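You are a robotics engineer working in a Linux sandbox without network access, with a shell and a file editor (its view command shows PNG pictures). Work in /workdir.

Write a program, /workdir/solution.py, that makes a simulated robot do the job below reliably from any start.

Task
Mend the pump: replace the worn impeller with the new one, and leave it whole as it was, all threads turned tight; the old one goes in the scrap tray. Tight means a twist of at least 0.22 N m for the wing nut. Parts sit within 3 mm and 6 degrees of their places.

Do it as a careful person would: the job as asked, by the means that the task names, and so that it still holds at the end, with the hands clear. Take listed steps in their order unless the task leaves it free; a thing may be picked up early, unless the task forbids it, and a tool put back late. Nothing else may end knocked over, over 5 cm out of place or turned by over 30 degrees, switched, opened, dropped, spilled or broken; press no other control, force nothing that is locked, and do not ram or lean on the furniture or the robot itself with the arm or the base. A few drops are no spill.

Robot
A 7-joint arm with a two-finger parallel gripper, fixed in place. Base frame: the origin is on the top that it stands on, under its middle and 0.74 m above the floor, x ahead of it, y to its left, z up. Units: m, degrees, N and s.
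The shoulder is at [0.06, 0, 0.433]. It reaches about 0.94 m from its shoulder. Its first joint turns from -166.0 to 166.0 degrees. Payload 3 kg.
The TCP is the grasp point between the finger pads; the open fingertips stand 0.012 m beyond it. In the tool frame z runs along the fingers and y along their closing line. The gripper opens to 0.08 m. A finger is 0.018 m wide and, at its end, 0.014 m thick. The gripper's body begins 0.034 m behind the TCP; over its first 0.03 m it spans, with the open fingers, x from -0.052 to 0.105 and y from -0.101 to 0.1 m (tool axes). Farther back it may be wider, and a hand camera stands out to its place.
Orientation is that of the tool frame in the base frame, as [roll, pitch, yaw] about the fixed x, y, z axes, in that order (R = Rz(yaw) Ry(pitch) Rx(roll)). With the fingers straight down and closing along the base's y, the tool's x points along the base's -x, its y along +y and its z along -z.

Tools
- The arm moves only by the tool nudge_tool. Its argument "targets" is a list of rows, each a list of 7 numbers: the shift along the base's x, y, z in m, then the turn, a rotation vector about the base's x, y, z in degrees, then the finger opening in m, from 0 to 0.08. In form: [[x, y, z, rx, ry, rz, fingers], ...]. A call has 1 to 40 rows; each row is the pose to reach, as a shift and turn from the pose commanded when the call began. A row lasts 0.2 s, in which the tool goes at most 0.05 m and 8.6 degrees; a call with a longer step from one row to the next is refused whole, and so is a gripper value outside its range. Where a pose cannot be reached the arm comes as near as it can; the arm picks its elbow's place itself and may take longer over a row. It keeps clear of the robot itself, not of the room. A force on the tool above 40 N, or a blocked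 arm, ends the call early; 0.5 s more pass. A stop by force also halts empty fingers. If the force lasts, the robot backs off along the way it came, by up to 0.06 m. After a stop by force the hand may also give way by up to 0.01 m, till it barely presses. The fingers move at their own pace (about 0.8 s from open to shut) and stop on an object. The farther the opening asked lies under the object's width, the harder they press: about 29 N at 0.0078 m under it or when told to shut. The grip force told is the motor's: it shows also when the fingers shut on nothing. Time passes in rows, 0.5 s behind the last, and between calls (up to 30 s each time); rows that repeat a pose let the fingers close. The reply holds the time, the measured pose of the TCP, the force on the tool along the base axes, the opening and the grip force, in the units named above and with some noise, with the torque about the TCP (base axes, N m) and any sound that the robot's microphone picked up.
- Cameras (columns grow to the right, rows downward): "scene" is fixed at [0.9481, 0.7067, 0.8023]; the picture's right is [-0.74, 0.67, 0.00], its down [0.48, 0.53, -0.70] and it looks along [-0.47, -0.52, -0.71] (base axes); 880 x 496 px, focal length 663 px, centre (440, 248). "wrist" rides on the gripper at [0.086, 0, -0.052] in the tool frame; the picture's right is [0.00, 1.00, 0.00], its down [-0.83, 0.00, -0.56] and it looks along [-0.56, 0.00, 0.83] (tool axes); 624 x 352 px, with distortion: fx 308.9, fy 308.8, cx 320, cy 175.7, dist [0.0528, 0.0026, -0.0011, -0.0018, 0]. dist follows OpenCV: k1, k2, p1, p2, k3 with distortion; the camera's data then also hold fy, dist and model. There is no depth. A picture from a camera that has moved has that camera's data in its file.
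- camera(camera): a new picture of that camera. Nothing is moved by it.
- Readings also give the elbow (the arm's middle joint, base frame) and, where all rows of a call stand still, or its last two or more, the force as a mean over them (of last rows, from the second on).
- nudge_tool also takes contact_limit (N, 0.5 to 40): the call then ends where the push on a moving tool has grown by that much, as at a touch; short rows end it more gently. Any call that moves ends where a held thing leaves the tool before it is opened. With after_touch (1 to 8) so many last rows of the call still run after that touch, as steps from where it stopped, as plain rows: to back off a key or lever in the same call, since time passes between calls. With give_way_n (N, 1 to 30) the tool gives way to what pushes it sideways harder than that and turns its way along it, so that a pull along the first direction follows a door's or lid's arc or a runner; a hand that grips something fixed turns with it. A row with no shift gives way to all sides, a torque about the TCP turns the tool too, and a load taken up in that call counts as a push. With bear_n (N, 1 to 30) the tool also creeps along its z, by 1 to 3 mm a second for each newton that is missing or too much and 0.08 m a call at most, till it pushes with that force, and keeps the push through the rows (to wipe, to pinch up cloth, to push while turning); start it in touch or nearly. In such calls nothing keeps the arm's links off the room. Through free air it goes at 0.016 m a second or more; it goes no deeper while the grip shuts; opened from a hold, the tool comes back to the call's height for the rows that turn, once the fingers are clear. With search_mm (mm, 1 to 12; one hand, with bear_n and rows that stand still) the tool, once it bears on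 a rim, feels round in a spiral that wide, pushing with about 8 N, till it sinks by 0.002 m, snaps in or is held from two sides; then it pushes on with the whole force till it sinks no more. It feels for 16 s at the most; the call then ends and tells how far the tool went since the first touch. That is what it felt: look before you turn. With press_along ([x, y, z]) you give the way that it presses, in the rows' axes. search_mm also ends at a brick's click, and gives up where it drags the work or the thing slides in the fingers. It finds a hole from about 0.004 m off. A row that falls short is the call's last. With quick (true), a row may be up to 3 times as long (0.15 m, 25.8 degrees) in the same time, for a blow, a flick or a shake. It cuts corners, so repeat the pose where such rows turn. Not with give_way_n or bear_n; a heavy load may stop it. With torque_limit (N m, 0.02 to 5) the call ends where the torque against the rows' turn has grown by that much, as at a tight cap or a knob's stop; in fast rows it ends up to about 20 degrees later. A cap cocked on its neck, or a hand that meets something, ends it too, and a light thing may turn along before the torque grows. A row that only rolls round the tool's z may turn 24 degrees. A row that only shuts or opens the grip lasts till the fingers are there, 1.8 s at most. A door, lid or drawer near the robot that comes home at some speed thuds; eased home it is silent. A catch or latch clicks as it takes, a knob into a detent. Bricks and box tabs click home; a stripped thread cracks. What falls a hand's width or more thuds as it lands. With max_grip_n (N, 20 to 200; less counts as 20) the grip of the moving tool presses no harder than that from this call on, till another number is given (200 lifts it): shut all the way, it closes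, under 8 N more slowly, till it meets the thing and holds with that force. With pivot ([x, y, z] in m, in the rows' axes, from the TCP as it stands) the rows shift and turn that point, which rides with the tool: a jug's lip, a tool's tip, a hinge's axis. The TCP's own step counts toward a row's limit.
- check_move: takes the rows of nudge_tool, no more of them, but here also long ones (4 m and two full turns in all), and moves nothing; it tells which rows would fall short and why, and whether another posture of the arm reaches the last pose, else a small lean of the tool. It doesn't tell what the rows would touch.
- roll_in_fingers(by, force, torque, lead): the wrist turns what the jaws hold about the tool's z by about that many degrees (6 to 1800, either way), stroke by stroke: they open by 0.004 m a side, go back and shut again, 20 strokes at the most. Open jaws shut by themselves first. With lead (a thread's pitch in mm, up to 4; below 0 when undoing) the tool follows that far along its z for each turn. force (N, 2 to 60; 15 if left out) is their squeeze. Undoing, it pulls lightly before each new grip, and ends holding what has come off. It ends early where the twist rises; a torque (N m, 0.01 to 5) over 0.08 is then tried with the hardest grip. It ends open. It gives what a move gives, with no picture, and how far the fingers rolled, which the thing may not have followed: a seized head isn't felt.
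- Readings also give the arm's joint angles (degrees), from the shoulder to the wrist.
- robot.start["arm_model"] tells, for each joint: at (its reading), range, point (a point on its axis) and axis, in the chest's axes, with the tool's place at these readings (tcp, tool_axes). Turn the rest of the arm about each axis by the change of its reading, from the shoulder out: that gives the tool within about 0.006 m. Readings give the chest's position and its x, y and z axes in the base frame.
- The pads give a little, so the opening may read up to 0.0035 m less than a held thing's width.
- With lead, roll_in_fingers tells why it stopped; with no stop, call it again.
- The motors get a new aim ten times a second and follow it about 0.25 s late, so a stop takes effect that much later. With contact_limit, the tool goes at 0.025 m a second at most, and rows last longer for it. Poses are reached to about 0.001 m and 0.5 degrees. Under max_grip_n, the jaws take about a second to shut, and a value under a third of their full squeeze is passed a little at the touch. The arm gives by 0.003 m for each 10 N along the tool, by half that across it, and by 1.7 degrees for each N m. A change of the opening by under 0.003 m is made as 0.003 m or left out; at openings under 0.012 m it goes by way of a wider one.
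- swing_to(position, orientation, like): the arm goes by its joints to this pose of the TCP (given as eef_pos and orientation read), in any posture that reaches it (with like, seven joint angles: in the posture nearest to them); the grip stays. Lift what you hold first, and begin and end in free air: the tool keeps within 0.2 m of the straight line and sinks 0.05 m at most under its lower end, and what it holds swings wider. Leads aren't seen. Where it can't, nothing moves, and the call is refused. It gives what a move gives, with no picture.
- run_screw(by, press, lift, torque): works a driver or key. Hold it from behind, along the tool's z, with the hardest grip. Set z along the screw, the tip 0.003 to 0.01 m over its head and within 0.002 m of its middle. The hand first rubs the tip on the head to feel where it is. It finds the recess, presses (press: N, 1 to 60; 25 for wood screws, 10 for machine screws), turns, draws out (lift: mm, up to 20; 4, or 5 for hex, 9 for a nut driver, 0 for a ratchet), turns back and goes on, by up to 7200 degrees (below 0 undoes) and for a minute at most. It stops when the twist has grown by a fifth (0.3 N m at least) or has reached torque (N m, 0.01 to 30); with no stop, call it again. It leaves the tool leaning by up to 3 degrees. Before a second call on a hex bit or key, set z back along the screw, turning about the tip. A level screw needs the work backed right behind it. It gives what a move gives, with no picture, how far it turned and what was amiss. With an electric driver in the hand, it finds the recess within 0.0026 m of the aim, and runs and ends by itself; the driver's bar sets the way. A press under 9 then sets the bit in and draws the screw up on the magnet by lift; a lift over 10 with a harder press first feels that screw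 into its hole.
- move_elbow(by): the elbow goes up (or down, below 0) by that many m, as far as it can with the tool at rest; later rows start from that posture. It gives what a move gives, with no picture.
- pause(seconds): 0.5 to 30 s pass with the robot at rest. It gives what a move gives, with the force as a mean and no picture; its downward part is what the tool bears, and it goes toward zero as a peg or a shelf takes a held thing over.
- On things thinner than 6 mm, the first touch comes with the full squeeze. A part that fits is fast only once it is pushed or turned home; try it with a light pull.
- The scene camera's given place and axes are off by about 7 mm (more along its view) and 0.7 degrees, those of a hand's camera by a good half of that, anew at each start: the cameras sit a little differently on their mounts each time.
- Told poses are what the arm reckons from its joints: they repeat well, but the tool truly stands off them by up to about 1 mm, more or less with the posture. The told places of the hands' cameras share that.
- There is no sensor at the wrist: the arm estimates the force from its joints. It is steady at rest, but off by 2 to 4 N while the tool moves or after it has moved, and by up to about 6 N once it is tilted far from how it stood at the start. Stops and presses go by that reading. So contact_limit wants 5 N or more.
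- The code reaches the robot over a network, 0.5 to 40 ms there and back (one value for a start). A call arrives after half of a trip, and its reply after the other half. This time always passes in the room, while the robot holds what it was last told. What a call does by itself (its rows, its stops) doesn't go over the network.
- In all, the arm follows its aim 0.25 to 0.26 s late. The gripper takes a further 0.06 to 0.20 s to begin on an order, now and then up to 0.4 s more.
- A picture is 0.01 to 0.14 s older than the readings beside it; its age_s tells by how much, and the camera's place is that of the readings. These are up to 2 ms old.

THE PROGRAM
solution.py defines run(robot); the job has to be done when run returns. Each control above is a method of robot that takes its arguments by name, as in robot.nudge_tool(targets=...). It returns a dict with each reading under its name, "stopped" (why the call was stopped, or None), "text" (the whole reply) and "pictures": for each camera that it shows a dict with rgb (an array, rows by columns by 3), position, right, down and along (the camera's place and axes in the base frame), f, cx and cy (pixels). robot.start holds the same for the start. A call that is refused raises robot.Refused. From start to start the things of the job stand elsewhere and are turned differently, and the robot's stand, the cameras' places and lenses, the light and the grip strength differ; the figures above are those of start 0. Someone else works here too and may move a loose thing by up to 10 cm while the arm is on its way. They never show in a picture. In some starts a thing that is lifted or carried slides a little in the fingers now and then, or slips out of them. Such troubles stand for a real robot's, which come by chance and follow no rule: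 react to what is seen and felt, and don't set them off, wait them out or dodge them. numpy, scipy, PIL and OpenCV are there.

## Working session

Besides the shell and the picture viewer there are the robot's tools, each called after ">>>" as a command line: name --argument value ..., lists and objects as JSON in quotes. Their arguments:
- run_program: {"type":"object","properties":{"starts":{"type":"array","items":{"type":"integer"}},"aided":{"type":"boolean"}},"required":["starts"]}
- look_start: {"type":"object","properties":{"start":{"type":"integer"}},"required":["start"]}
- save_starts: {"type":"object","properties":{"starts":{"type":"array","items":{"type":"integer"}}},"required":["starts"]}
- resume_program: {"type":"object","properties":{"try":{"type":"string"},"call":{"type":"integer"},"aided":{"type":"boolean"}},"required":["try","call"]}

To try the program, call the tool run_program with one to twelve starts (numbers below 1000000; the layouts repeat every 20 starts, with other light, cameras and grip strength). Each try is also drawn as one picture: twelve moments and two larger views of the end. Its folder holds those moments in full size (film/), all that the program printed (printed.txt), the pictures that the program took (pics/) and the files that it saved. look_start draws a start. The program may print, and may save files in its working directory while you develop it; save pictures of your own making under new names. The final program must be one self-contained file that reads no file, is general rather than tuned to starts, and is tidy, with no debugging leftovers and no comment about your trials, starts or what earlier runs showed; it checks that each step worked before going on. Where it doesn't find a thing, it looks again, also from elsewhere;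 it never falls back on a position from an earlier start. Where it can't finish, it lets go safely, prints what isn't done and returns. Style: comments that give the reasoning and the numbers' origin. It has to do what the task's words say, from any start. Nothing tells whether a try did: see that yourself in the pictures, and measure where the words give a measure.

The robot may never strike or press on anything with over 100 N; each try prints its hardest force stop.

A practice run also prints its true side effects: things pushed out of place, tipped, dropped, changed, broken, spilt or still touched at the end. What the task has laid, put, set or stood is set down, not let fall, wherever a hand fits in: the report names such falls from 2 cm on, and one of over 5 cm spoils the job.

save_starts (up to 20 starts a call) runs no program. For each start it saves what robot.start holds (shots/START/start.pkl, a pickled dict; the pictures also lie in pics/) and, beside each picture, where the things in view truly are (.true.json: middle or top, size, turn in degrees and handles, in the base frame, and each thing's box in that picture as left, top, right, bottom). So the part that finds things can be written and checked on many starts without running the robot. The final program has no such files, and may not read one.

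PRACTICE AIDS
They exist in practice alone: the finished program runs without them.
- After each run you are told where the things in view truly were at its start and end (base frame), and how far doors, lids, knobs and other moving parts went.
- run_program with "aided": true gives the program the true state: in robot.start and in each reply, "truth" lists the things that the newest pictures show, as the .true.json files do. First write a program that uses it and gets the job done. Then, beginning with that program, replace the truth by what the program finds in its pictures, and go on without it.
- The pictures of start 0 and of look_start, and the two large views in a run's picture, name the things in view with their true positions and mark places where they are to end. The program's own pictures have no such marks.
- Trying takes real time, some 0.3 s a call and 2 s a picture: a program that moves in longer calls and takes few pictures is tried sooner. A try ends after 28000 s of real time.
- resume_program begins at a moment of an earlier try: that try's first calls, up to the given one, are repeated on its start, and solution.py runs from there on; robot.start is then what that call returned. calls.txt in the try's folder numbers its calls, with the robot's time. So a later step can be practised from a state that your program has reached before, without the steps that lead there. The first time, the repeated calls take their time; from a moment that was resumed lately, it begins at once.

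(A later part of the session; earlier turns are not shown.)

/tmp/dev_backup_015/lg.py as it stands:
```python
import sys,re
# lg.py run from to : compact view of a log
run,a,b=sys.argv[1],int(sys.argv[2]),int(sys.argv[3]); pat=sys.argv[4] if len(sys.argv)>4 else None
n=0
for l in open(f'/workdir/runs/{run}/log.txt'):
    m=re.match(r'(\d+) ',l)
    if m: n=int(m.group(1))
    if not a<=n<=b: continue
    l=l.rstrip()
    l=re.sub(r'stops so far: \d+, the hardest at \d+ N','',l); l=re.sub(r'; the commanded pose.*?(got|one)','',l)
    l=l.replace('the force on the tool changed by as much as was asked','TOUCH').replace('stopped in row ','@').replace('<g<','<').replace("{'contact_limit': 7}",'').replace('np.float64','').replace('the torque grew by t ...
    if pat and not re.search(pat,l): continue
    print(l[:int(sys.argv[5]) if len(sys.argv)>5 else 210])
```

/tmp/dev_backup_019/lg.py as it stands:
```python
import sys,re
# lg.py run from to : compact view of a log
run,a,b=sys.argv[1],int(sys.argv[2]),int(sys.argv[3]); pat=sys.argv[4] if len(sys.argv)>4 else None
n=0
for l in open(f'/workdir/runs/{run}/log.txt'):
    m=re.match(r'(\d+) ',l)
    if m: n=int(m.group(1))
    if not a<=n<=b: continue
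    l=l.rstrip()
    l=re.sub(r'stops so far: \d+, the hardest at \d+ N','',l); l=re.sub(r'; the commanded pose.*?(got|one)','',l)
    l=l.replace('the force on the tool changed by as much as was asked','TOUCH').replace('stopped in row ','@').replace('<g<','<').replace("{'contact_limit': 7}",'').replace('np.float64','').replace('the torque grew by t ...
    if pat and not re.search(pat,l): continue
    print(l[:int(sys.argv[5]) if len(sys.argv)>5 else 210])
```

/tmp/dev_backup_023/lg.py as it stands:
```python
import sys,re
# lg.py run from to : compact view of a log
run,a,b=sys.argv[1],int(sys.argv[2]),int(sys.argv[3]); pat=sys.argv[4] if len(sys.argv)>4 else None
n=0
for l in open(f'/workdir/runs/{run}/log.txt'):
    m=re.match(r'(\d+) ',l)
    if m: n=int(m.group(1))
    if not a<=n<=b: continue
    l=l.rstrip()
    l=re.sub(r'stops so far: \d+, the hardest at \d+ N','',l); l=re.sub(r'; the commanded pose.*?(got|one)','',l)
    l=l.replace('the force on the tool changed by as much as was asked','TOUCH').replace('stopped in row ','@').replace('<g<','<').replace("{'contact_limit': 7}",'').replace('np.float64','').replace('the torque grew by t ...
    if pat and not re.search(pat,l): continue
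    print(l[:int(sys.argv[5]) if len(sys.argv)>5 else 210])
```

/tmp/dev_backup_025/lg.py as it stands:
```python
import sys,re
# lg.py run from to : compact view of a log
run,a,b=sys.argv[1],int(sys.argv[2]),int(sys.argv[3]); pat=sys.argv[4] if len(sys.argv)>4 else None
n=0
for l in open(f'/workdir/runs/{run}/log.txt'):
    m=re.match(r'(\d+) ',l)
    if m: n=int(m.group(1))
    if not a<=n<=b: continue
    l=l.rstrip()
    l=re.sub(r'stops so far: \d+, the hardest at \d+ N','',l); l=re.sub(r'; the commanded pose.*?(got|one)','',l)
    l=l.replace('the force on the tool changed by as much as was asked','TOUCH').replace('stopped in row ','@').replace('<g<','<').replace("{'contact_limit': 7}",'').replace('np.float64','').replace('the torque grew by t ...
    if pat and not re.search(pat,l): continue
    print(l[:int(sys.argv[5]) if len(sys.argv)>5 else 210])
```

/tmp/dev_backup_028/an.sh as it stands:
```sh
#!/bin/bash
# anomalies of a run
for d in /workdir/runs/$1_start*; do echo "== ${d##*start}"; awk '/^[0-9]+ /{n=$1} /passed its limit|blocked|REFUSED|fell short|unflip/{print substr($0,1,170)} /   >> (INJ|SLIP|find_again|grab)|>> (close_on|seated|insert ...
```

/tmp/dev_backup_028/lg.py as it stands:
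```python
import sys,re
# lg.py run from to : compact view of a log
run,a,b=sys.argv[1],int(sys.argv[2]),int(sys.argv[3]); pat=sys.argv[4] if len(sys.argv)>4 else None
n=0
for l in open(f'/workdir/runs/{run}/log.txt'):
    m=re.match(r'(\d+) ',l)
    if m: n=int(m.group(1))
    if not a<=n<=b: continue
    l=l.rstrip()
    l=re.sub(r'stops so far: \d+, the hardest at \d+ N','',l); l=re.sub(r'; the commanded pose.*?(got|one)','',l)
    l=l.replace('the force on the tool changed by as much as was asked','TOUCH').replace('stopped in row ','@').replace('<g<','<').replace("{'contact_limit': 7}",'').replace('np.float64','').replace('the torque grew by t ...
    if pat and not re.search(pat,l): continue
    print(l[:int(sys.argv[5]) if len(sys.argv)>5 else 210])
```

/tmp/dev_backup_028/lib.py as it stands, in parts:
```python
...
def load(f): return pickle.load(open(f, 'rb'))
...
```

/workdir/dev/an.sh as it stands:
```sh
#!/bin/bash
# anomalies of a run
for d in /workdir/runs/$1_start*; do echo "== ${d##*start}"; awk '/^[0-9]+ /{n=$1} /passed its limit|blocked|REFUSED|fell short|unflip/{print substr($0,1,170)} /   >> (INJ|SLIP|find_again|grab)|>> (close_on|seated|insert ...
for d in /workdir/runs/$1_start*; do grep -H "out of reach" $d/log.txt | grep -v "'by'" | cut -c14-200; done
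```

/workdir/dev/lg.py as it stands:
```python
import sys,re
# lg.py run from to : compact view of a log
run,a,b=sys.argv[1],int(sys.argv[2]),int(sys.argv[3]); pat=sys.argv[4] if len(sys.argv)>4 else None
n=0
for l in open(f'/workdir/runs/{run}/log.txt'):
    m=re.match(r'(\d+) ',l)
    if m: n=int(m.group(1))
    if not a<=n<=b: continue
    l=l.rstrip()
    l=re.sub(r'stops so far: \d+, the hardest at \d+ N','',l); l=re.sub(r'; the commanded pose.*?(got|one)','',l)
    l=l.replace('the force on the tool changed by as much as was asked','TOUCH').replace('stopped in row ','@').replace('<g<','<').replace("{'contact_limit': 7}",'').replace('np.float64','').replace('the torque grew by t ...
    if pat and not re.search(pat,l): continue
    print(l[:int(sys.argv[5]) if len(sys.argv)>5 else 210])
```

>>> run_program --starts '[121,122,125,127,128,131,135,139,149,156,158,163]' --aided false

```text
start 121: the program ran to its end; ended at 1305 s after 895 calls; force stops 0; side effects: none; picture: runs/033_start121/film.png
truly, at the start (base frame, m): new impeller middle [0.244, 0.119, 0.01], turned 36.0 degrees; impeller cup middle [0.48, 0.07, 0.076], turned 180.0 degrees; clamp yoke middle [0.48, 0.056, 0.105], turned 180.0 degrees; wing nut middle [0.48, 0.014, 0.109], turned -180.0 degrees; wing nut middle [0.528, 0.098, 0.109], turned -180.0 degrees; wing nut middle [0.432, 0.098, 0.109], turned -180.0 degrees; pump scrap top [0.81, 0.05, 0.004], turned 180.0 degrees
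truly, at the end (base frame, m): impeller cup middle [0.48, 0.07, 0.076], turned 180.0 degrees; clamp yoke middle [0.48, 0.056, 0.104], turned 180.0 degrees; wing nut middle [0.48, 0.014, 0.109], turned -42.0 degrees; wing nut middle [0.528, 0.098, 0.109], turned -20.0 degrees; wing nut middle [0.432, 0.098, 0.109], turned -77.0 degrees; worn impeller middle [0.809, 0.053, 0.014], turned 154.0 degrees; pump scrap top [0.811, 0.05, 0.004], turned 180.0 degrees; pump leaflet middle [0.611, -0.294, 0.133], turned 178.0 degrees; scrap tray middle [0.811, 0.05, 0.015], turned 180.0 degrees
The pump is mended.

start 122: the program ran to its end; ended at 1280 s after 882 calls; force stops 1, the hardest at 40 N; side effects: none; picture: runs/033_start122/film.png
truly, at the start (base frame, m): new impeller middle [0.283, 0.202, 0.01], turned -150.0 degrees; impeller cup middle [0.48, 0.07, 0.076], turned 180.0 degrees; clamp yoke middle [0.48, 0.056, 0.105], turned 180.0 degrees; wing nut middle [0.48, 0.014, 0.109], turned 180.0 degrees; wing nut middle [0.529, 0.098, 0.109], turned 180.0 degrees; wing nut middle [0.432, 0.098, 0.109], turned 180.0 degrees; pump scrap top [0.81, 0.05, 0.004], turned 180.0 degrees
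truly, at the end (base frame, m): impeller cup middle [0.481, 0.07, 0.076], turned 180.0 degrees; clamp yoke middle [0.481, 0.056, 0.104], turned 180.0 degrees; wing nut middle [0.48, 0.014, 0.109], turned -45.0 degrees; wing nut middle [0.529, 0.098, 0.109], turned -73.0 degrees; wing nut middle [0.432, 0.098, 0.109], turned -30.0 degrees; worn impeller middle [0.81, 0.054, 0.014], turned 154.0 degrees; pump scrap top [0.811, 0.05, 0.004], turned 180.0 degrees; pump leaflet middle [0.485, -0.239, 0.133], turned 173.0 degrees; scrap tray middle [0.811, 0.05, 0.015], turned 180.0 degrees
The pump is mended.

start 125: the program ran to its end; ended at 1374 s after 951 calls; force stops 0; side effects: none; picture: runs/033_start125/film.png
truly, at the start (base frame, m): new impeller middle [0.277, 0.025, 0.01], turned 138.0 degrees; impeller cup middle [0.48, 0.07, 0.076], turned 180.0 degrees; clamp yoke middle [0.48, 0.056, 0.105], turned 180.0 degrees; wing nut middle [0.48, 0.014, 0.109], turned 180.0 degrees; wing nut middle [0.529, 0.098, 0.109], turned 180.0 degrees; wing nut middle [0.432, 0.098, 0.109], turned 180.0 degrees; pump scrap top [0.81, 0.05, 0.004], turned 180.0 degrees
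truly, at the end (base frame, m): impeller cup middle [0.48, 0.07, 0.076], turned 168.0 degrees; clamp yoke middle [0.481, 0.056, 0.104], turned 180.0 degrees; wing nut middle [0.48, 0.014, 0.109], turned -92.0 degrees; wing nut middle [0.529, 0.098, 0.109], turned -41.0 degrees; wing nut middle [0.432, 0.098, 0.109], turned -91.0 degrees; worn impeller middle [0.813, 0.05, 0.014], turned 154.0 degrees; pump scrap top [0.811, 0.05, 0.004], turned 180.0 degrees; pump leaflet middle [0.587, -0.254, 0.133], turned -173.0 degrees; scrap tray middle [0.811, 0.05, 0.015], turned 180.0 degrees
The pump is mended.

start 127: the program ran to its end; ended at 1268 s after 891 calls; force stops 0; side effects: none; picture: runs/033_start127/film.png
truly, at the start (base frame, m): new impeller middle [0.182, 0.474, 0.01], turned -173.0 degrees; impeller cup middle [0.29, 0.389, 0.076], turned -135.0 degrees; clamp yoke middle [0.3, 0.379, 0.105], turned -135.0 degrees; wing nut middle [0.329, 0.349, 0.109], turned -135.0 degrees; wing nut middle [0.304, 0.443, 0.109], turned -135.0 degrees; wing nut middle [0.236, 0.374, 0.109], turned -135.0 degrees; pump scrap top [0.537, 0.608, 0.004], turned -135.0 degrees
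truly, at the end (base frame, m): impeller cup middle [0.29, 0.389, 0.076], turned -139.0 degrees; clamp yoke middle [0.299, 0.379, 0.104], turned -135.0 degrees; wing nut middle [0.329, 0.349, 0.109], turned -48.0 degrees; wing nut middle [0.304, 0.443, 0.109], turned -33.0 degrees; wing nut middle [0.236, 0.374, 0.109], turned 10.0 degrees; worn impeller middle [0.551, 0.599, 0.014], turned -69.0 degrees; pump scrap top [0.538, 0.609, 0.004], turned -135.0 degrees; pump leaflet middle [0.517, 0.187, 0.133], turned -132.0 degrees; scrap tray middle [0.538, 0.609, 0.015], turned -135.0 degrees
The pump is mended.

start 128: the program ran to its end; ended at 1291 s after 892 calls; force stops 0; side effects: none; picture: runs/033_start128/film.png
truly, at the start (base frame, m): new impeller middle [0.267, 0.219, 0.01], turned 6.0 degrees; impeller cup middle [0.48, 0.17, 0.076], turned 180.0 degrees; clamp yoke middle [0.48, 0.156, 0.105], turned 180.0 degrees; wing nut middle [0.48, 0.114, 0.109], turned -180.0 degrees; wing nut middle [0.528, 0.198, 0.109], turned -180.0 degrees; wing nut middle [0.432, 0.198, 0.109], turned -180.0 degrees; pump scrap top [0.81, 0.15, 0.004], turned 180.0 degrees
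truly, at the end (base frame, m): impeller cup middle [0.48, 0.17, 0.076], turned 180.0 degrees; clamp yoke middle [0.48, 0.156, 0.104], turned 180.0 degrees; wing nut middle [0.48, 0.114, 0.109], turned -75.0 degrees; wing nut middle [0.528, 0.198, 0.109], turned -15.0 degrees; wing nut middle [0.432, 0.198, 0.109], turned -62.0 degrees; worn impeller middle [0.814, 0.152, 0.014], turned 102.0 degrees; pump scrap top [0.811, 0.15, 0.004], turned 180.0 degrees; pump leaflet middle [0.517, -0.121, 0.133], turned 165.0 degrees; scrap tray middle [0.811, 0.15, 0.015], turned 180.0 degrees
The pump is mended.

start 131: the program ran to its end; ended at 1376 s after 965 calls; force stops 0; side effects: none; picture: runs/033_start131/film.png
truly, at the start (base frame, m): new impeller middle [0.194, 0.269, 0.01], turned -36.0 degrees; impeller cup middle [0.48, 0.17, 0.076], turned 180.0 degrees; clamp yoke middle [0.48, 0.156, 0.105], turned 180.0 degrees; wing nut middle [0.48, 0.114, 0.109], turned 180.0 degrees; wing nut middle [0.529, 0.198, 0.109], turned 180.0 degrees; wing nut middle [0.432, 0.198, 0.109], turned 180.0 degrees; pump scrap top [0.81, 0.15, 0.004], turned 180.0 degrees; pump leaflet middle [0.538, -0.073, 0.133], turned 177.0 degrees; wire spool middle [0.418, -0.377, 0.323], turned -125.0 degrees; wire spool middle [0.34, -0.377, 0.323], turned 139.0 degrees; wire spool middle [0.259, -0.377, 0.323], turned 117.0 degrees; wire spool middle [0.183, -0.377, 0.323], turned 158.0 degrees
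truly, at the end (base frame, m): impeller cup middle [0.48, 0.17, 0.076], turned 175.0 degrees; clamp yoke middle [0.48, 0.156, 0.104], turned -180.0 degrees; wing nut middle [0.48, 0.114, 0.109], turned -82.0 degrees; wing nut middle [0.529, 0.198, 0.109], turned -63.0 degrees; wing nut middle [0.432, 0.198, 0.109], turned -19.0 degrees; worn impeller middle [0.816, 0.15, 0.014], turned 101.0 degrees; pump scrap top [0.811, 0.15, 0.004], turned 180.0 degrees; pump leaflet middle [0.538, -0.073, 0.133], turned 177.0 degrees; scrap tray middle [0.811, 0.15, 0.015], turned 180.0 degrees
The pump is mended.

start 135: the program ran to its end; ended at 1842 s after 1208 calls; force stops 1, the hardest at 54 N; side effects: none; picture: runs/033_start135/film.png
truly, at the start (base frame, m): new impeller middle [0.064, -0.23, 0.01], turned 173.0 degrees; impeller cup middle [0.07, -0.48, 0.076], turned 90.0 degrees; clamp yoke middle [0.056, -0.48, 0.105], turned 90.0 degrees; wing nut middle [0.014, -0.48, 0.109], turned 90.0 degrees; wing nut middle [0.098, -0.528, 0.109], turned 90.0 degrees; wing nut middle [0.098, -0.431, 0.109], turned 90.0 degrees; pump scrap top [0.05, -0.81, 0.004], turned 90.0 degrees
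truly, at the end (base frame, m): impeller cup middle [0.07, -0.48, 0.076], turned -133.0 degrees; clamp yoke middle [0.056, -0.48, 0.104], turned 90.0 degrees; wing nut middle [0.014, -0.48, 0.109], turned 150.0 degrees; wing nut middle [0.098, -0.528, 0.109], turned -174.0 degrees; wing nut middle [0.098, -0.431, 0.109], turned -135.0 degrees; worn impeller middle [0.052, -0.795, 0.014], turned -120.0 degrees; pump scrap top [0.05, -0.81, 0.004], turned 90.0 degrees; pump leaflet middle [-0.174, -0.433, 0.133], turned 94.0 degrees; scrap tray middle [0.05, -0.81, 0.015], turned 90.0 degrees
The pump is mended.

start 139: the program ran to its end; ended at 1306 s after 906 calls; force stops 0; side effects: none; picture: runs/033_start139/film.png
truly, at the start (base frame, m): new impeller middle [0.237, 0.187, 0.01], turned -95.0 degrees; impeller cup middle [0.43, 0.07, 0.076], turned 180.0 degrees; clamp yoke middle [0.43, 0.056, 0.105], turned 180.0 degrees; wing nut middle [0.43, 0.014, 0.109], turned 180.0 degrees; wing nut middle [0.479, 0.098, 0.109], turned 180.0 degrees; wing nut middle [0.382, 0.098, 0.109], turned 180.0 degrees; pump scrap top [0.76, 0.05, 0.004], turned 180.0 degrees
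truly, at the end (base frame, m): impeller cup middle [0.431, 0.07, 0.076], turned 180.0 degrees; clamp yoke middle [0.431, 0.055, 0.104], turned 180.0 degrees; wing nut middle [0.43, 0.014, 0.109], turned -86.0 degrees; wing nut middle [0.479, 0.098, 0.109], turned -63.0 degrees; wing nut middle [0.382, 0.098, 0.109], turned -81.0 degrees; worn impeller middle [0.761, 0.049, 0.014], turned 154.0 degrees; pump scrap top [0.761, 0.05, 0.004], turned 180.0 degrees; pump leaflet middle [0.401, -0.21, 0.133], turned -171.0 degrees; scrap tray middle [0.761, 0.05, 0.015], turned 180.0 degrees
The pump is mended.

start 149: the program ran to its end; ended at 1295 s after 882 calls; force stops 0; side effects: none; picture: runs/033_start149/film.png
truly, at the start (base frame, m): new impeller middle [0.348, 0.395, 0.01], turned 94.0 degrees; impeller cup middle [0.219, 0.46, 0.076], turned -135.0 degrees; clamp yoke middle [0.229, 0.45, 0.105], turned -135.0 degrees; wing nut middle [0.259, 0.42, 0.109], turned -135.0 degrees; wing nut middle [0.234, 0.514, 0.109], turned -135.0 degrees; wing nut middle [0.165, 0.445, 0.109], turned -135.0 degrees; pump scrap top [0.467, 0.679, 0.004], turned -135.0 degrees
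truly, at the end (base frame, m): impeller cup middle [0.219, 0.46, 0.076], turned -135.0 degrees; clamp yoke middle [0.229, 0.451, 0.104], turned -135.0 degrees; wing nut middle [0.259, 0.42, 0.109], turned -27.0 degrees; wing nut middle [0.234, 0.514, 0.109], turned -7.0 degrees; wing nut middle [0.165, 0.445, 0.109], turned -15.0 degrees; worn impeller middle [0.455, 0.668, 0.014], turned 149.0 degrees; pump scrap top [0.467, 0.679, 0.004], turned -135.0 degrees; pump leaflet middle [0.432, 0.222, 0.133], turned -129.0 degrees; scrap tray middle [0.467, 0.679, 0.015], turned -135.0 degrees
The pump is mended.

start 156: the program ran to its end; ended at 1349 s after 937 calls; force stops 0; side effects: none; picture: runs/033_start156/film.png
truly, at the start (base frame, m): new impeller middle [0.484, -0.027, 0.01], turned -164.0 degrees; impeller cup middle [0.43, 0.12, 0.076], turned 180.0 degrees; clamp yoke middle [0.43, 0.106, 0.105], turned 180.0 degrees; wing nut middle [0.43, 0.064, 0.109], turned 180.0 degrees; wing nut middle [0.479, 0.148, 0.109], turned 180.0 degrees; wing nut middle [0.382, 0.148, 0.109], turned 180.0 degrees; pump scrap top [0.76, 0.1, 0.004], turned 180.0 degrees; pump leaflet middle [0.442, -0.245, 0.133], turned -178.0 degrees
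truly, at the end (base frame, m): impeller cup middle [0.43, 0.12, 0.076], turned 180.0 degrees; clamp yoke middle [0.43, 0.106, 0.104], turned 180.0 degrees; wing nut middle [0.43, 0.064, 0.109], turned -97.0 degrees; wing nut middle [0.479, 0.148, 0.109], turned -18.0 degrees; wing nut middle [0.382, 0.148, 0.109], turned -77.0 degrees; worn impeller middle [0.76, 0.103, 0.014], turned 98.0 degrees; pump scrap top [0.761, 0.1, 0.004], turned 180.0 degrees; pump leaflet middle [0.442, -0.245, 0.133], turned -178.0 degrees; scrap tray middle [0.761, 0.1, 0.015], turned 180.0 degrees
The pump is mended.

start 158: the program ran to its end; ended at 1323 s after 929 calls; force stops 0; side effects: none; picture: runs/033_start158/film.png
truly, at the start (base frame, m): new impeller middle [0.235, 0.107, 0.01], turned 137.0 degrees; impeller cup middle [0.43, 0.17, 0.076], turned 180.0 degrees; clamp yoke middle [0.43, 0.156, 0.105], turned 180.0 degrees; wing nut middle [0.43, 0.114, 0.109], turned -180.0 degrees; wing nut middle [0.478, 0.198, 0.109], turned -180.0 degrees; wing nut middle [0.382, 0.198, 0.109], turned -180.0 degrees; pump scrap top [0.76, 0.15, 0.004], turned 180.0 degrees
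truly, at the end (base frame, m): impeller cup middle [0.431, 0.17, 0.076], turned -180.0 degrees; clamp yoke middle [0.43, 0.156, 0.104], turned 179.0 degrees; wing nut middle [0.43, 0.114, 0.109], turned -81.0 degrees; wing nut middle [0.478, 0.198, 0.109], turned -29.0 degrees; wing nut middle [0.382, 0.198, 0.109], turned -72.0 degrees; worn impeller middle [0.76, 0.153, 0.014], turned 102.0 degrees; pump scrap top [0.761, 0.15, 0.004], turned -180.0 degrees; pump leaflet middle [0.559, -0.14, 0.133], turned 161.0 degrees; scrap tray middle [0.761, 0.15, 0.015], turned -180.0 degrees
The pump is mended.

start 163: the program ran to its end; ended at 1258 s after 888 calls; force stops 0; side effects: none; picture: runs/033_start163/film.png
truly, at the start (base frame, m): new impeller middle [0.484, -0.076, 0.01], turned -50.0 degrees; impeller cup middle [0.43, 0.12, 0.076], turned 180.0 degrees; clamp yoke middle [0.43, 0.106, 0.105], turned 180.0 degrees; wing nut middle [0.43, 0.064, 0.109], turned -180.0 degrees; wing nut middle [0.478, 0.148, 0.109], turned -180.0 degrees; wing nut middle [0.382, 0.148, 0.109], turned -180.0 degrees; pump scrap top [0.76, 0.1, 0.004], turned 180.0 degrees; pump leaflet middle [0.471, -0.241, 0.133], turned 178.0 degrees; penetrating oil can middle [0.57, -0.44, 0.381], turned 0.0 degrees; wire spool middle [0.368, -0.427, 0.323], turned -125.0 degrees
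truly, at the end (base frame, m): impeller cup middle [0.431, 0.12, 0.076], turned 180.0 degrees; clamp yoke middle [0.43, 0.105, 0.104], turned 180.0 degrees; wing nut middle [0.43, 0.064, 0.109], turned -82.0 degrees; wing nut middle [0.478, 0.148, 0.109], turned -20.0 degrees; wing nut middle [0.382, 0.148, 0.109], turned -75.0 degrees; worn impeller middle [0.76, 0.103, 0.014], turned 98.0 degrees; pump scrap top [0.761, 0.1, 0.004], turned -180.0 degrees; pump leaflet middle [0.471, -0.241, 0.133], turned 178.0 degrees; scrap tray middle [0.761, 0.1, 0.015], turned -180.0 degrees
The pump is mended.
```

```bash
cd /workdir; dev/an.sh 033 30; echo; for d in runs/033_start*; do echo -n "${d##*start}: "; grep '>> run_down' $d/log.txt | sed 's/.*nut., //; s/np.float64//g' | tr '\n' ' '; echo; done; grep -i "crack\|thud" runs/033_*/log.txt | cut -c1-200
```

```text
== 121
== 122
482 718s press<insert<fit [480.1, 69.7, 87.9] y29.8 l0 F [-8, -4, 16] T -0.04 w57.8 j [146, 0, 4, -20]  stops so far: 1, the hardest at 40 N stopped in row 1: the force o
== 125
469 SLIPPED
494 find_again ('cup', '[671.5, 108.6, 0.0] y5.5', 0, True)
== 127
== 128
== 131
524 watch ('first', False, '[823.1, 297.8, -0.0] y147.6')
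== 135
370 543s feel_to<lower<set_down<park [185.4, -385.1, 27.5] y-162.1 l0 F [0, 0, -2] T -0.01 w57.9 j [144, 15, -4, 77] {'contact_limit': 7} stops so far: 1, the hardest at 
470 watch ('cup', False, '[184.9, -385.1, 0.0] y168.1')
479 watch ('cup', False, '[184.9, -385.1, 0.0] y168.1')
542 SLIPPED
567 find_again ('cup', '[184.2, -381.0, 0.0] y2.0', 0, True)
599 watch ('cup', False, '[185.7, -383.0, 0.0] y-11.7')
625 watch ('cup', False, '[185.9, -384.6, 0.0] y-11.7')
758 find_again ('cup', '[185.1, -384.5, 0.0] y10.3', 0, True)
== 139
== 149
478 watch ('yoke', False, '[430.3, 481.4, 0.0] y54.7')
== 156
== 158
== 163
/033_start156/log.txt:431 629s travel<go<watch<take [487.9, -25.5, 69.9] y163.3 l-0 F [0, -1, -2] T 0.21 w79.8 j [139, 55, 11, -208]  out of reach, approached as far as the arm can: row 2
/033_start156/log.txt:433 630s travel<go<watch<take [487.7, -26.4, 69.9] y164.1 l-0 F [-1, -1, -2] T 0.23 w79.8 j [139, 55, 11, -209]  out of reach, approached as far as the arm can: row 
/033_start156/log.txt:435 632s travel<go<watch<take [486.0, -26.5, 69.9] y164.5 l-0 F [-2, -1, -3] T 0.24 w79.8 j [140, 54, 11, -208]  out of reach, approached as far as the arm can: row 
/033_start156/log.txt:437 634s travel<go<watch<take [485.9, -26.4, 69.7] y165.1 l-1 F [-2, -1, -3] T 0.13 w79.8 j [140, 54, 11, -209]  out of reach, approached as far as the arm can: row 

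121: 6.049, 0.7, 0.0148) 6.095, 0.61, 0.0148) 6.087, 0.6, 0.0148) 
122: 6.068, 0.62, 0.0147) 6.081, 0.56, 0.0147) 6.092, 0.64, 0.0149) 
125: 6.111, 0.6, 0.0155) 6.129, 0.61, 0.015) 6.097, 0.58, 0.0147) 
127: 6.1, 0.66, 0.0148) 6.112, 0.56, 0.0148) 6.116, 0.62, 0.0148) 
128: 6.069, 0.57, 0.015) 6.088, 0.56, 0.0148) 6.085, 0.62, 0.0148) 
131: 6.074, 0.85, 0.0144) 6.087, 0.83, 0.0142) 6.103, 0.82, 0.0144) 
135: 6.074, 0.66, 0.0147) 6.099, 0.58, 0.0147) 6.152, 0.64, 0.0147) 
139: 6.052, 0.56, 0.0148) 6.114, 0.61, 0.0148) 6.082, 0.56, 0.0148) 
149: 6.056, 0.72, 0.0148) 6.097, 0.62, 0.015) 6.094, 0.66, 0.015) 
156: 6.067, 0.56, 0.0148) 6.115, 0.7, 0.0148) 6.13, 0.62, 0.0148) 
158: 6.113, 0.56, 0.0148) 6.127, 0.57, 0.0148) 6.113, 0.59, 0.0148) 
163: 6.073, 0.6, 0.0148) 6.111, 0.56, 0.0148) 6.092, 0.58, 0.0148) 
```

```bash
cd /workdir && python dev/lg.py 033_start135 364 375 . 200; python dev/lg.py 033_start135 462 800 '>>|feel_to' 150 | head -120
```

```text
364 530s draw_off<lift_off<pick_up<take_off [71.0, -479.3, 123.1] y-60.1 l0 F [1, 1, -5] T -0.15 w57.9 j [138, -10, 15, -20] {'contact_limit': 30}
365 534s rise<travel<go<park [71.7, -479.5, 160.5] y-60.0 l-0 F [2, 0, -4] T -0.14 w57.9 j [140, -8, 19, -22]
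366 537s travel<go<park<take_off [185.7, -384.3, 160.1] y-161.7 l0 F [0, -1, -3] T 0.01 w57.9 j [154, 8, 13, 83]
367 538s travel<go<park<take_off [185.8, -384.4, 160.2] y-162.0 l0 F [1, -1, -4] T 0.0 w57.9 j [154, 8, 13, 83]
368 PIC park<take_off
369 540s set_down<park<take_off [185.5, -384.5, 45.9] y-162.1 l0 F [1, 0, -3] T -0.04 w57.9 j [146, 15, -2, 77]
370 543s feel_to<lower<set_down<park [185.4, -385.1, 27.5] y-162.1 l0 F [0, 0, -2] T -0.01 w57.9 j [144, 15, -4, 77]   @12: the force on the tool passed its limit at 54 N (the readings are from after 
371 544s feel_to<lower<set_down<park [185.5, -385.4, 27.6] y-162.1 l0 F [1, 0, -3] T -0.02 w57.9 j [144, 15, -4, 77]   @3: TOUCH
372 545s jaws<let_go<set_down<park [185.5, -385.5, 27.6] y-162.1 l0 F [0, 0, -2] T -0.01 w74.7 j [144, 15, -4, 76]  
373 546s rise<let_go<set_down<park [185.4, -385.0, 77.6] y-162.1 l0 F [1, 0, -2] T -0.1 w74.7 j [148, 16, 1, 77]  
   >> park ('cup', '[186.1, -385.1, 0.0] y168.1')
374 547s jaws<inspect<scrap [185.7, -384.8, 77.6] y-162.0 l0 F [1, 0, -1] T -0.1 w79.8 j [148, 16, 1, 77]  
375 548s rise<travel<go<inspect [185.3, -384.4, 160.1] y-162.0 l0 F [1, 0, -1] T -0.06 w79.8 j [154, 11, 13, 81]  
   >> watch ('cup', True, '[185.5, -385.3, 0.0] y168.1')
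   >> locate ('cup', '[184.9, -385.1, 0.0] y168.1')
   >> watch ('cup', False, '[184.9, -385.1, 0.0] y168.1')
   >> locate ('cup', '[184.9, -385.1, 0.0] y168.1')
   >> watch ('cup', False, '[184.9, -385.1, 0.0] y168.1')
   >> watch ('cup', True, '[185.3, -385.1, 0.0] y168.1')
486 736s feel_to<take<pick_up<fit [185.2, -385.6, 34.2] y-162.1 l12 F [1, -1, 2] T -0.05 w79.8 j [137, 71, 10, 23]  
   >> close_on ('cup', True, '[185.3, -385.1, 0.0] y168.1', [-6.7, 0.0, 33.4])
494 748s feel_to<lower<set_down<park [186.3, -384.7, 34.0] y-162.1 l12 F [1, 0, -2] T -0.13 w57.6 j [137, 71, 10, 23]   @11: TOUCH
495 749s feel_to<lower<set_down<park [185.9, -384.5, 34.0] y-162.1 l12 F [1, 1, -2] T -0.11 w57.6 j [137, 71, 10, 23]   @3: TOUCH
   >> park ('cup', '[186.1, -384.4, 0.0] y168.1')
   >> watch ('cup', True, '[185.9, -384.1, -0.0] y168.1')
504 762s feel_to<take<pick_up<fit [185.4, -384.5, 34.0] y-161.7 l12 F [1, 1, 1] T -0.05 w79.8 j [137, 72, 10, 22]  
   >> close_on ('cup', True, '[185.9, -384.1, -0.0] y168.1', [-6.3, -0.1, 33.4])
512 775s feel_to<lower<set_down<park [185.6, -385.1, 33.8] y-161.7 l12 F [1, -1, -3] T -0.13 w57.6 j [137, 72, 10, 22]   @12: TOUCH
513 776s feel_to<lower<set_down<park [186.0, -384.6, 33.8] y-161.7 l12 F [2, 0, -3] T -0.11 w57.6 j [137, 72, 10, 22]   @3: TOUCH
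   >> park ('cup', '[186.8, -384.4, 0.0] y168.1')
   >> watch ('cup', True, '[186.4, -384.0, 0.0] y168.1')
522 790s feel_to<take<pick_up<fit [186.4, -384.1, 34.0] y-161.7 l12 F [2, 0, 0] T -0.01 w79.8 j [137, 73, 11, 22]  
   >> close_on ('cup', True, '[186.4, -384.0, 0.0] y168.1', [-7.2, -0.0, 33.3])
530 802s feel_to<lower<set_down<park [186.5, -384.6, 33.9] y-161.7 l12 F [2, 0, -4] T -0.09 w57.6 j [137, 73, 11, 21]   @12: TOUCH
531 804s feel_to<lower<set_down<park [186.1, -384.5, 33.8] y-161.7 l12 F [2, 0, -4] T -0.04 w57.6 j [137, 73, 11, 21]   @3: TOUCH
   >> park ('cup', '[186.3, -384.6, 0.0] y168.2')
   >> watch ('cup', True, '[185.7, -384.0, -0.0] y168.2')
540 817s feel_to<take<pick_up<fit [185.8, -384.4, 34.0] y-162.2 l12 F [0, 1, 1] T -0.06 w79.8 j [137, 73, 11, 22]  
   >> close_on ('cup', True, '[185.7, -384.0, -0.0] y168.2', [-6.9, 0.0, 33.2])
   >> SLIPPED
   >> fallen_in ('cup', 0.65, '[184.2, -381.0, 0.0] y2.0', 0, 470)
561 864s jaws<feel_top<find_again [155.6, -423.7, 209.9] y88.1 l8 F [3, -1, -1] T -0.18 w0.0 j [154, -1, 11, -163]  
562 868s travel<go<feel_top<find_again [184.1, -381.1, 159.8] y-27.0 l0 F [1, -2, 0] T -0.09 w0.0 j [154, 21, 13, -60]  
563 870s travel<go<feel_top<find_again [184.9, -380.5, 93.8] y-26.9 l0 F [1, 0, 0] T -0.08 w0.0 j [149, 33, 4, -70]  
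564 871s feel_top<find_again [184.3, -381.3, 60.5] y-26.9 l0 F [1, 0, 0] T -0.04 w0.0 j [146, 34, 0, -72]  
565 875s feel_to<lower<feel_top<find_again [184.2, -381.0, 44.4] y-26.9 l0 F [2, 1, 1] T -0.02 w0.0 j [145, 34, -1, -73]   @19: TOUCH
566 876s feel_to<lower<feel_top<find_again [184.3, -381.0, 44.4] y-26.9 l0 F [2, 1, 0] T -0.07 w0.0 j [145, 34, -1, -73]   @3: TOUCH
567 877s rise<feel_top<find_again [184.4, -380.3, 74.0] y-26.9 l0 F [1, -1, -1] T -0.07 w0.0 j [148, 34, 1, -71]  
   >> find_again ('cup', '[184.2, -381.0, 0.0] y2.0', 0, True)
   >> watch ('cup', True, '[184.7, -381.4, 0.0] y2.0')
575 894s feel_to<take<pick_up<fit [184.4, -381.8, 33.7] y-148.2 l0 F [1, 1, 1] T -0.13 w79.5 j [139, 61, 1, 25]  
   >> close_on ('cup', True, '[184.7, -381.4, 0.0] y2.0', [0.4, -0.0, 33.6])
582 907s feel_to<lower<set_down<park [186.3, -384.1, 33.5] y-161.8 l0 F [0, -1, 0] T -0.02 w55.8 j [138, 67, 4, 35]   @11: TOUCH
583 908s feel_to<lower<set_down<park [186.0, -383.7, 33.5] y-161.8 l0 F [0, 0, -4] T -0.08 w55.8 j [138, 68, 4, 35]   @2: TOUCH
   >> park ('cup', '[186.5, -383.5, 0.0] y-11.7')
   >> watch ('cup', True, '[186.4, -383.1, 0.0] y-11.7')
   >> locate ('cup', '[185.7, -383.0, 0.0] y-11.7')
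   >> watch ('cup', False, '[185.7, -383.0, 0.0] y-11.7')
   >> watch ('cup', True, '[186.1, -383.2, 0.0] y-11.7')
606 951s feel_to<take<pick_up<fit [186.0, -383.1, 33.9] y-161.8 l-0 F [1, 0, 2] T 0.03 w79.8 j [143, 37, -2, 59]  
   >> close_on ('cup', True, '[186.1, -383.2, 0.0] y-11.7', [0.2, -0.0, 33.9])
613 964s feel_to<lower<set_down<park [186.2, -384.8, 33.8] y-161.8 l-0 F [2, -1, -2] T 0.0 w55.8 j [142, 39, -2, 58]   @12: TOUCH
614 965s feel_to<lower<set_down<park [186.3, -384.9, 33.8] y-161.8 l-0 F [1, 0, -1] T -0.02 w55.8 j [142, 39, -2, 58]   @3: TOUCH
   >> park ('cup', '[186.4, -384.9, 0.0] y-11.7')
   >> locate ('cup', '[185.9, -384.6, 0.0] y-11.7')
   >> watch ('cup', False, '[185.9, -384.6, 0.0] y-11.7')
   >> watch ('cup', True, '[186.5, -384.7, 0.0] y-11.7')
632 997s feel_to<take<pick_up<fit [186.2, -384.9, 33.8] y-161.7 l12 F [3, 0, 0] T -0.02 w79.8 j [137, 73, 11, 21]  
   >> close_on ('cup', True, '[186.5, -384.7, 0.0] y-11.7', [-6.7, 0.0, 33.0])
640 1010s feel_to<lower<set_down<park [186.4, -384.6, 33.8] y-161.9 l12 F [0, 1, -2] T -0.07 w55.8 j [137, 73, 11, 22]   @12: TOUCH
641 1011s feel_to<lower<set_down<park [186.1, -384.5, 33.8] y-161.9 l12 F [0, 2, -1] T -0.08 w55.8 j [137, 73, 11, 22]   @2: TOUCH
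   >> park ('cup', '[186.5, -384.4, 0.0] y-11.7')
   >> watch ('cup', True, '[186.2, -383.7, 0.0] y-11.7')
650 1024s feel_to<take<pick_up<fit [186.3, -383.7, 34.2] y-161.9 l12 F [0, 0, 0] T -0.04 w79.8 j [137, 73, 12, 22]  
   >> close_on ('cup', True, '[186.3, -383.8, 0.0] y-11.7', [-7.2, 0.0, 33.4])
658 1037s feel_to<lower<set_down<park [185.6, -385.0, 34.4] y-161.9 l12 F [0, 0, -1] T -0.02 w55.8 j [137, 73, 12, 22]   @11: TOUCH
659 1038s feel_to<lower<set_down<park [185.7, -385.1, 34.2] y-161.9 l12 F [-1, 0, -2] T -0.02 w55.8 j [137, 73, 12, 22]   @3: TOUCH
   >> park ('cup', '[185.8, -385.1, 0.0] y-11.7')
   >> watch ('cup', True, '[185.7, -384.5, 0.0] y-11.7')
668 1052s feel_to<take<pick_up<fit [186.0, -384.8, 34.2] y-161.8 l12 F [0, 1, 1] T 0.0 w79.8 j [137, 74, 11, 21]  
   >> close_on ('cup', True, '[185.7, -384.5, 0.0] y-11.7', [-7.0, -0.1, 33.5])
676 1065s feel_to<lower<set_down<park [185.8, -384.8, 34.1] y-161.8 l12 F [1, 0, -2] T -0.16 w55.8 j [137, 74, 11, 21]   @12: TOUCH
677 1066s feel_to<lower<set_down<park [186.1, -384.9, 34.2] y-161.8 l12 F [1, 0, -2] T -0.18 w55.8 j [137, 74, 11, 21]   @3: TOUCH
   >> park ('cup', '[186.1, -385.0, 0.0] y-11.7')
   >> watch ('cup', True, '[185.7, -384.8, 0.0] y-11.7')
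686 1080s feel_to<take<pick_up<fit [185.5, -385.3, 33.8] y-161.8 l12 F [0, -1, 2] T 0.03 w79.8 j [137, 73, 12, 22]  
   >> close_on ('cup', True, '[185.7, -384.8, 0.0] y-11.7', [-6.7, 0.1, 33.1])
694 1092s feel_to<lower<set_down<park [186.0, -384.7, 34.0] y-161.7 l12 F [1, 0, -4] T -0.09 w55.8 j [136, 75, 12, 20]   @12: TOUCH
695 1094s feel_to<lower<set_down<park [185.7, -384.7, 33.9] y-161.7 l12 F [1, 2, -4] T -0.11 w55.8 j [136, 74, 13, 21]   @3: TOUCH
   >> park ('cup', '[186.3, -384.6, 0.0] y-11.7')
   >> watch ('cup', True, '[186.0, -384.1, 0.0] y-11.7')
704 1107s feel_to<take<pick_up<fit [185.9, -384.4, 33.9] y-161.8 l12 F [1, 0, 1] T 0.03 w79.8 j [137, 75, 12, 21]  
   >> close_on ('cup', True, '[186.0, -384.1, 0.0] y-11.7', [-6.6, -0.0, 33.2])
712 1120s feel_to<lower<set_down<park [185.8, -384.9, 34.1] y-161.8 l12 F [1, 0, -3] T -0.01 w55.8 j [136, 75, 12, 21]   @12: TOUCH
713 1121s feel_to<lower<set_down<park [185.9, -385.0, 34.0] y-161.8 l12 F [1, -1, -3] T -0.02 w55.8 j [136, 75, 12, 21]   @2: TOUCH
   >> park ('cup', '[186.1, -385.0, 0.0] y-11.7')
   >> watch ('cup', True, '[185.7, -384.5, 0.0] y-11.7')
722 1134s feel_to<take<pick_up<fit [186.0, -385.0, 33.9] y-161.9 l12 F [0, 0, 1] T 0.01 w79.8 j [136, 74, 13, 22]  
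   >> close_on ('cup', True, '[185.7, -384.5, 0.0] y-11.7', [-7.0, 0.1, 33.2])
730 1147s feel_to<lower<set_down<park [185.7, -385.2, 34.2] y-161.8 l12 F [1, 0, -1] T -0.13 w55.8 j [136, 75, 13, 20]   @12: TOUCH
731 1148s feel_to<lower<set_down<park [186.2, -385.2, 34.1] y-161.8 l12 F [2, 0, -2] T -0.1 w55.8 j [136, 75, 13, 21]   @3: TOUCH
   >> park ('cup', '[186.4, -385.2, 0.0] y-11.7')
   >> fallen_in ('cup', 0.65, '[185.1, -384.5, 0.0] y10.3', 0, 426)
752 1191s jaws<feel_top<find_again [155.1, -424.5, 209.7] y88.3 l8 F [2, -1, 0] T -0.15 w0.0 j [154, -1, 11, -162]  
753 1195s travel<go<feel_top<find_again [184.7, -384.4, 160.0] y-27.1 l0 F [1, 0, 1] T -0.09 w0.0 j [153, 21, 14, -60]  
754 1196s travel<go<feel_top<find_again [184.9, -384.2, 93.2] y-27.0 l0 F [0, 0, 2] T -0.02 w0.0 j [148, 34, 5, -70]  
755 1198s feel_top<find_again [185.5, -384.5, 59.8] y-27.1 l0 F [1, -1, 1] T -0.07 w0.0 j [145, 35, 0, -73]  
756 1202s feel_to<lower<feel_top<find_again [185.1, -385.1, 44.6] y-27.0 l0 F [1, 1, 1] T 0.08 w0.0 j [144, 35, -1, -73]   @18: TOUCH
757 1203s feel_to<lower<feel_top<find_again [185.2, -385.2, 44.5] y-27.0 l0 F [1, 0, 2] T 0.09 w0.0 j [144, 35, -1, -73]   @2: TOUCH
758 1203s rise<feel_top<find_again [184.6, -384.1, 73.7] y-27.1 l0 F [1, 0, -2] T -0.14 w0.0 j [147, 34, 2, -72]  
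   >> find_again ('cup', '[185.1, -384.5, 0.0] y10.3', 0, True)
   >> watch ('cup', True, '[184.6, -384.7, -0.0] y10.3')
   >> watch ('cup', True, '[186.0, -384.5, -0.0] y10.3')
768 1222s feel_to<take<pick_up<fit [185.4, -384.7, 28.2] y-19.5 l-0 F [2, 0, 1] T -0.01 w75.0 j [142, 34, -3, -81]  
   >> close_on ('cup', True, '[185.7, -384.6, -0.0] y10.3', [0.2, -0.0, 28.1])
774 1236s feel_to<lower<insert<fit [71.2, -480.6, 88.3] y-119.8 l-0 F [0, 0, -1] T -0.07 w56.4 j [135, 29, 13, 9]   @21: TOUCH
775 1237s feel_to<lower<insert<fit [71.3, -480.7, 88.3] y-119.8 l-0 F [1, 1, -1] T -0.09 w56.4 j [135, 29, 13, 9]   @3: TOUCH
   >> insert ('cup', True)
780 1242s jaws<feel_top<seated<fit [70.9, -480.4, 138.4] y-119.8 l0 F [1, -1, 0] T 0.02 w0.0 j [138, 25, 18, 12]  
781 1243s feel_top<seated<fit [71.4, -480.5, 120.1] y-119.8 l0 F [0, -1, 0] T 0.0 w0.0 j [137, 27, 16, 11]  
782 1248s feel_to<lower<feel_top<seated [71.4, -480.7, 104.4] y-119.8 l0 F [1, -2, -1] T 0.02 w0.0 j [136, 29, 15, 9]   @20: TOUCH
783 1249s feel_to<lower<feel_top<seated [71.4, -480.7, 104.4] y-119.8 l0 F [0, -2, -1] T -0.02 w0.0 j [136, 29, 15, 9]   @3: TOUCH
784 1250s rise<feel_top<seated<fit [71.2, -480.7, 134.0] y-119.8 l0 F [2, 0, -1] T -0.07 w0.0 j [138, 26, 18, 12]  
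   >> seated ('cup', True, [0.0, 0.0, 0.4], 0.0, 0.0)
   >> watch ('yoke', True, '[107.2, -659.4, -0.0] y-70.6')
   >> watch ('yoke', True, '[106.8, -659.6, 0.0] y-70.6')
794 1270s feel_to<take<pick_up<fit [106.3, -659.7, 20.9] y-130.6 l-0 F [1, 1, -1] T -0.03 w43.8 j [89, 34, 33, 24]  
   >> close_on ('yoke', True, '[106.9, -659.5, 0.0] y-70.6', [0.3, -0.0, 20.8])
799 1280s feel_to<lower<insert<fit [70.4, -480.0, 113.6] y-119.8 l-0 F [0, 0, 1] T 0.04 w23.1 j [136, 37, 18, 4]   @21: TOUCH
800 1282s feel_to<lower<insert<fit [70.5, -480.1, 113.6] y-119.8 l-0 F [1, -1, 0] T 0.01 w23.1 j [136, 37, 18, 4]   @3: TOUCH
```

```bash
cd /workdir && python dev/lg.py 033_start156 422 445 . 250; python dev/lg.py 033_start122 476 490 . 200; python - <<'E'
import pickle
s=pickle.load(open('/workdir/shots/0/start.pkl','rb')); print(s['arm_model']['range'])
E
```

```text
422 616s feel_to<lower<set_down<put_in_tray [759.7, 103.1, 21.4] y8.5 l-0 F [-1, 1, 0] T 0.25 w44.7 j [73, 59, 51, -26]  @4: TOUCH
423 617s jaws<let_go<set_down<put_in_tray [759.8, 103.2, 21.3] y8.5 l-0 F [-1, 1, 0] T 0.25 w53.9 j [73, 59, 51, -26]
424 618s rise<let_go<set_down<put_in_tray [759.5, 102.4, 71.0] y8.5 l-0 F [-2, 1, -3] T 0.22 w53.9 j [78, 58, 53, -27]
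425 620s rise<travel<go<look_into_tray [758.9, 102.6, 159.9] y8.5 l-0 F [-2, 0, 0] T 0.2 w53.9 j [84, 55, 59, -27]
426 620s travel<go<look_into_tray<scrap [725.0, 98.1, 189.1] y8.5 l-0 F [0, 0, -2] T 0.03 w53.9 j [94, 53, 57, -29]
427 622s travel<go<look_into_tray<scrap [725.7, 97.8, 190.0] y8.5 l-0 F [-1, -1, -2] T -0.06 w53.9 j [97, 19, 44, -11] {'by': 0.2} out of reach, approached as far as the arm can: row 1
428 623s travel<go<look_into_tray<scrap [725.5, 97.7, 189.5] y8.5 l-0 F [-1, -1, -2] T -0.07 w53.9 j [97, 19, 44, -11]
429 PIC look_into_tray<scrap
   >> worn slide 0.77 [759.6, 103.1, 4.1] y-81.6 [759.7, 102.3, 4.1] y-81.6
430 624s jaws<take<pick_up<fit [725.5, 97.7, 189.3] y8.5 l-0 F [-1, -1, -2] T -0.07 w79.8 j [97, 19, 44, -11]
431 629s travel<go<watch<take [487.9, -25.5, 69.9] y163.3 l-0 F [0, -1, -2] T 0.21 w79.8 j [139, 55, 11, -208]  out of reach, approached as far as the arm can: row 21 (row 21: joint 3, 7 at its end (1 is at the shoulder); short by 0.006 m and 3.0 deg
432 630s travel<go<watch<take [488.1, -25.6, 70.0] y163.0 l-0 F [0, -1, -2] T 0.19 w79.8 j [139, 55, 11, -208] {'by': 0.2} out of reach, approached as far as the arm can: row 1
433 630s travel<go<watch<take [487.7, -26.4, 69.9] y164.1 l-0 F [-1, -1, -2] T 0.23 w79.8 j [139, 55, 11, -209]  out of reach, approached as far as the arm can: row 1 (row 1: joint 3, 7 at its end (1 is at the shoulder); short by 0.005 m and 2.0 degr
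434 631s travel<go<watch<take [487.7, -26.3, 69.9] y164.0 l-0 F [-1, -1, -2] T 0.22 w79.8 j [139, 55, 11, -209] {'by': 0.2} out of reach, approached as far as the arm can: row 1
435 632s travel<go<watch<take [486.0, -26.5, 69.9] y164.5 l-0 F [-2, -1, -3] T 0.24 w79.8 j [140, 54, 11, -208]  out of reach, approached as far as the arm can: row 1 (row 1: joint 3, 7 at its end (1 is at the shoulder); short by 0.004 m and 1.0 degr
436 633s travel<go<watch<take [486.0, -26.4, 69.9] y164.5 l-0 F [-2, -1, -3] T 0.25 w79.8 j [140, 54, 11, -208] {'by': 0.2} out of reach, approached as far as the arm can: row 1
437 634s travel<go<watch<take [485.9, -26.4, 69.7] y165.1 l-1 F [-2, -1, -3] T 0.13 w79.8 j [140, 54, 11, -209]  out of reach, approached as far as the arm can: row 1 (row 1: joint 3, 7 at its end (1 is at the shoulder); short by 0.004 m and 1.0 degr
438 PIC watch<take<pick_up
   >> watch ('new impeller', True, '[483.7, -26.9, 0.0] y15.9')
439 635s rise<travel<go<watch [485.7, -26.5, 159.8] y165.1 l-1 F [0, -1, -2] T -0.03 w79.8 j [147, 40, 21, -197]
440 640s travel<go<watch<take [483.1, -27.7, 159.6] y-14.2 l0 F [-1, -1, 0] T -0.01 w79.8 j [144, 69, 38, -36]
441 642s travel<go<watch<take [483.3, -27.6, 159.8] y-14.0 l-0 F [-1, -2, -2] T -0.08 w79.8 j [148, 35, 18, -15] {'by': 0.2} out of reach, approached as far as the arm can: row 1
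442 643s travel<go<watch<take [483.5, -27.6, 67.0] y-14.0 l-0 F [-1, 0, -1] T 0.19 w79.8 j [138, 68, 16, -40]
443 PIC watch<take<pick_up
   >> watch ('new impeller', True, '[484.3, -27.2, 0.0] y16.1')
444 644s jaws<take<pick_up<fit [483.5, -27.6, 67.0] y-14.0 l-0 F [-1, 0, -1] T 0.19 w59.7 j [138, 68, 16, -40]
445 648s feel_to<take<pick_up<fit [483.9, -27.2, 17.0] y-14.0 l-0 F [0, -1, 1] T 0.2 w59.7 j [131, 91, 30, -51] 
476 707s rise<travel<go<insert [680.1, 125.8, 159.5] y-33.4 l0 F [0, 1, -2] T -0.12 w57.8 j [107, 12, 35, 36]
477 709s travel<go<insert<fit [480.4, 70.1, 160.5] y29.9 l0 F [0, -3, 0] T 0.14 w57.8 j [150, 0, 15, -19]
478 710s travel<go<insert<fit [480.2, 70.3, 123.6] y29.8 l-0 F [-2, 0, 0] T 0.18 w57.8 j [148, 0, 9, -20]
479 715s feel_to<lower<insert<fit [479.6, 69.9, 88.0] y29.8 l-0 F [-1, -2, 0] T 0.12 w57.8 j [146, 0, 4, -20]  @20: TOUCH
480 716s feel_to<lower<insert<fit [479.5, 69.8, 87.9] y29.8 l-0 F [0, -1, 0] T 0.01 w57.8 j [146, 0, 4, -20]  @3: TOUCH
481 717s press<insert<fit [480.0, 69.6, 87.8] y29.8 l-0 F [-7, -2, 15] T -0.12 w57.8 j [146, 0, 4, -20]
482 718s press<insert<fit [480.1, 69.7, 87.9] y29.8 l0 F [-8, -4, 16] T -0.04 w57.8 j [146, 0, 4, -20]   @1: the force on the tool passed its limit at 40 N (the readings are from after the stop)
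   >> insert ('cup', True)
483 719s jaws<let_go<fit [480.1, 69.5, 88.0] y29.8 l0 F [-1, -2, 1] T 0.08 w74.8 j [146, 0, 4, -20]  
484 720s rise<let_go<fit [479.9, 69.2, 138.0] y29.8 l-0 F [-1, -1, 2] T 0.05 w74.8 j [149, 0, 11, -20]  
485 721s jaws<feel_top<seated<fit [480.0, 69.3, 138.0] y29.8 l-0 F [-1, -1, 2] T 0.05 w0.0 j [149, 0, 11, -20]  
486 722s feel_top<seated<fit [479.5, 69.3, 120.3] y29.8 l-0 F [-2, -3, 4] T 0.01 w0.0 j [148, 0, 8, -20]  
487 726s feel_to<lower<feel_top<seated [480.1, 69.6, 104.6] y29.8 l-0 F [-1, -2, 3] T 0.17 w0.0 j [147, 0, 6, -20]   @19: TOUCH
488 728s feel_to<lower<feel_top<seated [480.0, 69.6, 104.7] y29.8 l-0 F [0, 0, 1] T 0.19 w0.0 j [147, 0, 6, -20]   @3: TOUCH
489 728s rise<feel_top<seated<fit [479.9, 69.3, 133.9] y29.8 l-0 F [0, -1, 1] T -0.15 w0.0 j [149, 0, 10, -20]  
   >> seated ('cup', True, [0.0, 0.0, 0.7], 0.0, 0.0)
490 730s jaws<take<pick_up<fit [480.1, 69.3, 133.8] y29.8 l-0 F [-1, -1, 0] T -0.15 w79.6 j [149, 0, 10, -20]  
[[-164.0, 164.0], [-99.0, 99.0], [-164.0, 164.0], [6.0, 174.0], [-164.0, 164.0], [-33.0, 179.0], [-209.0, 119.0]]
```

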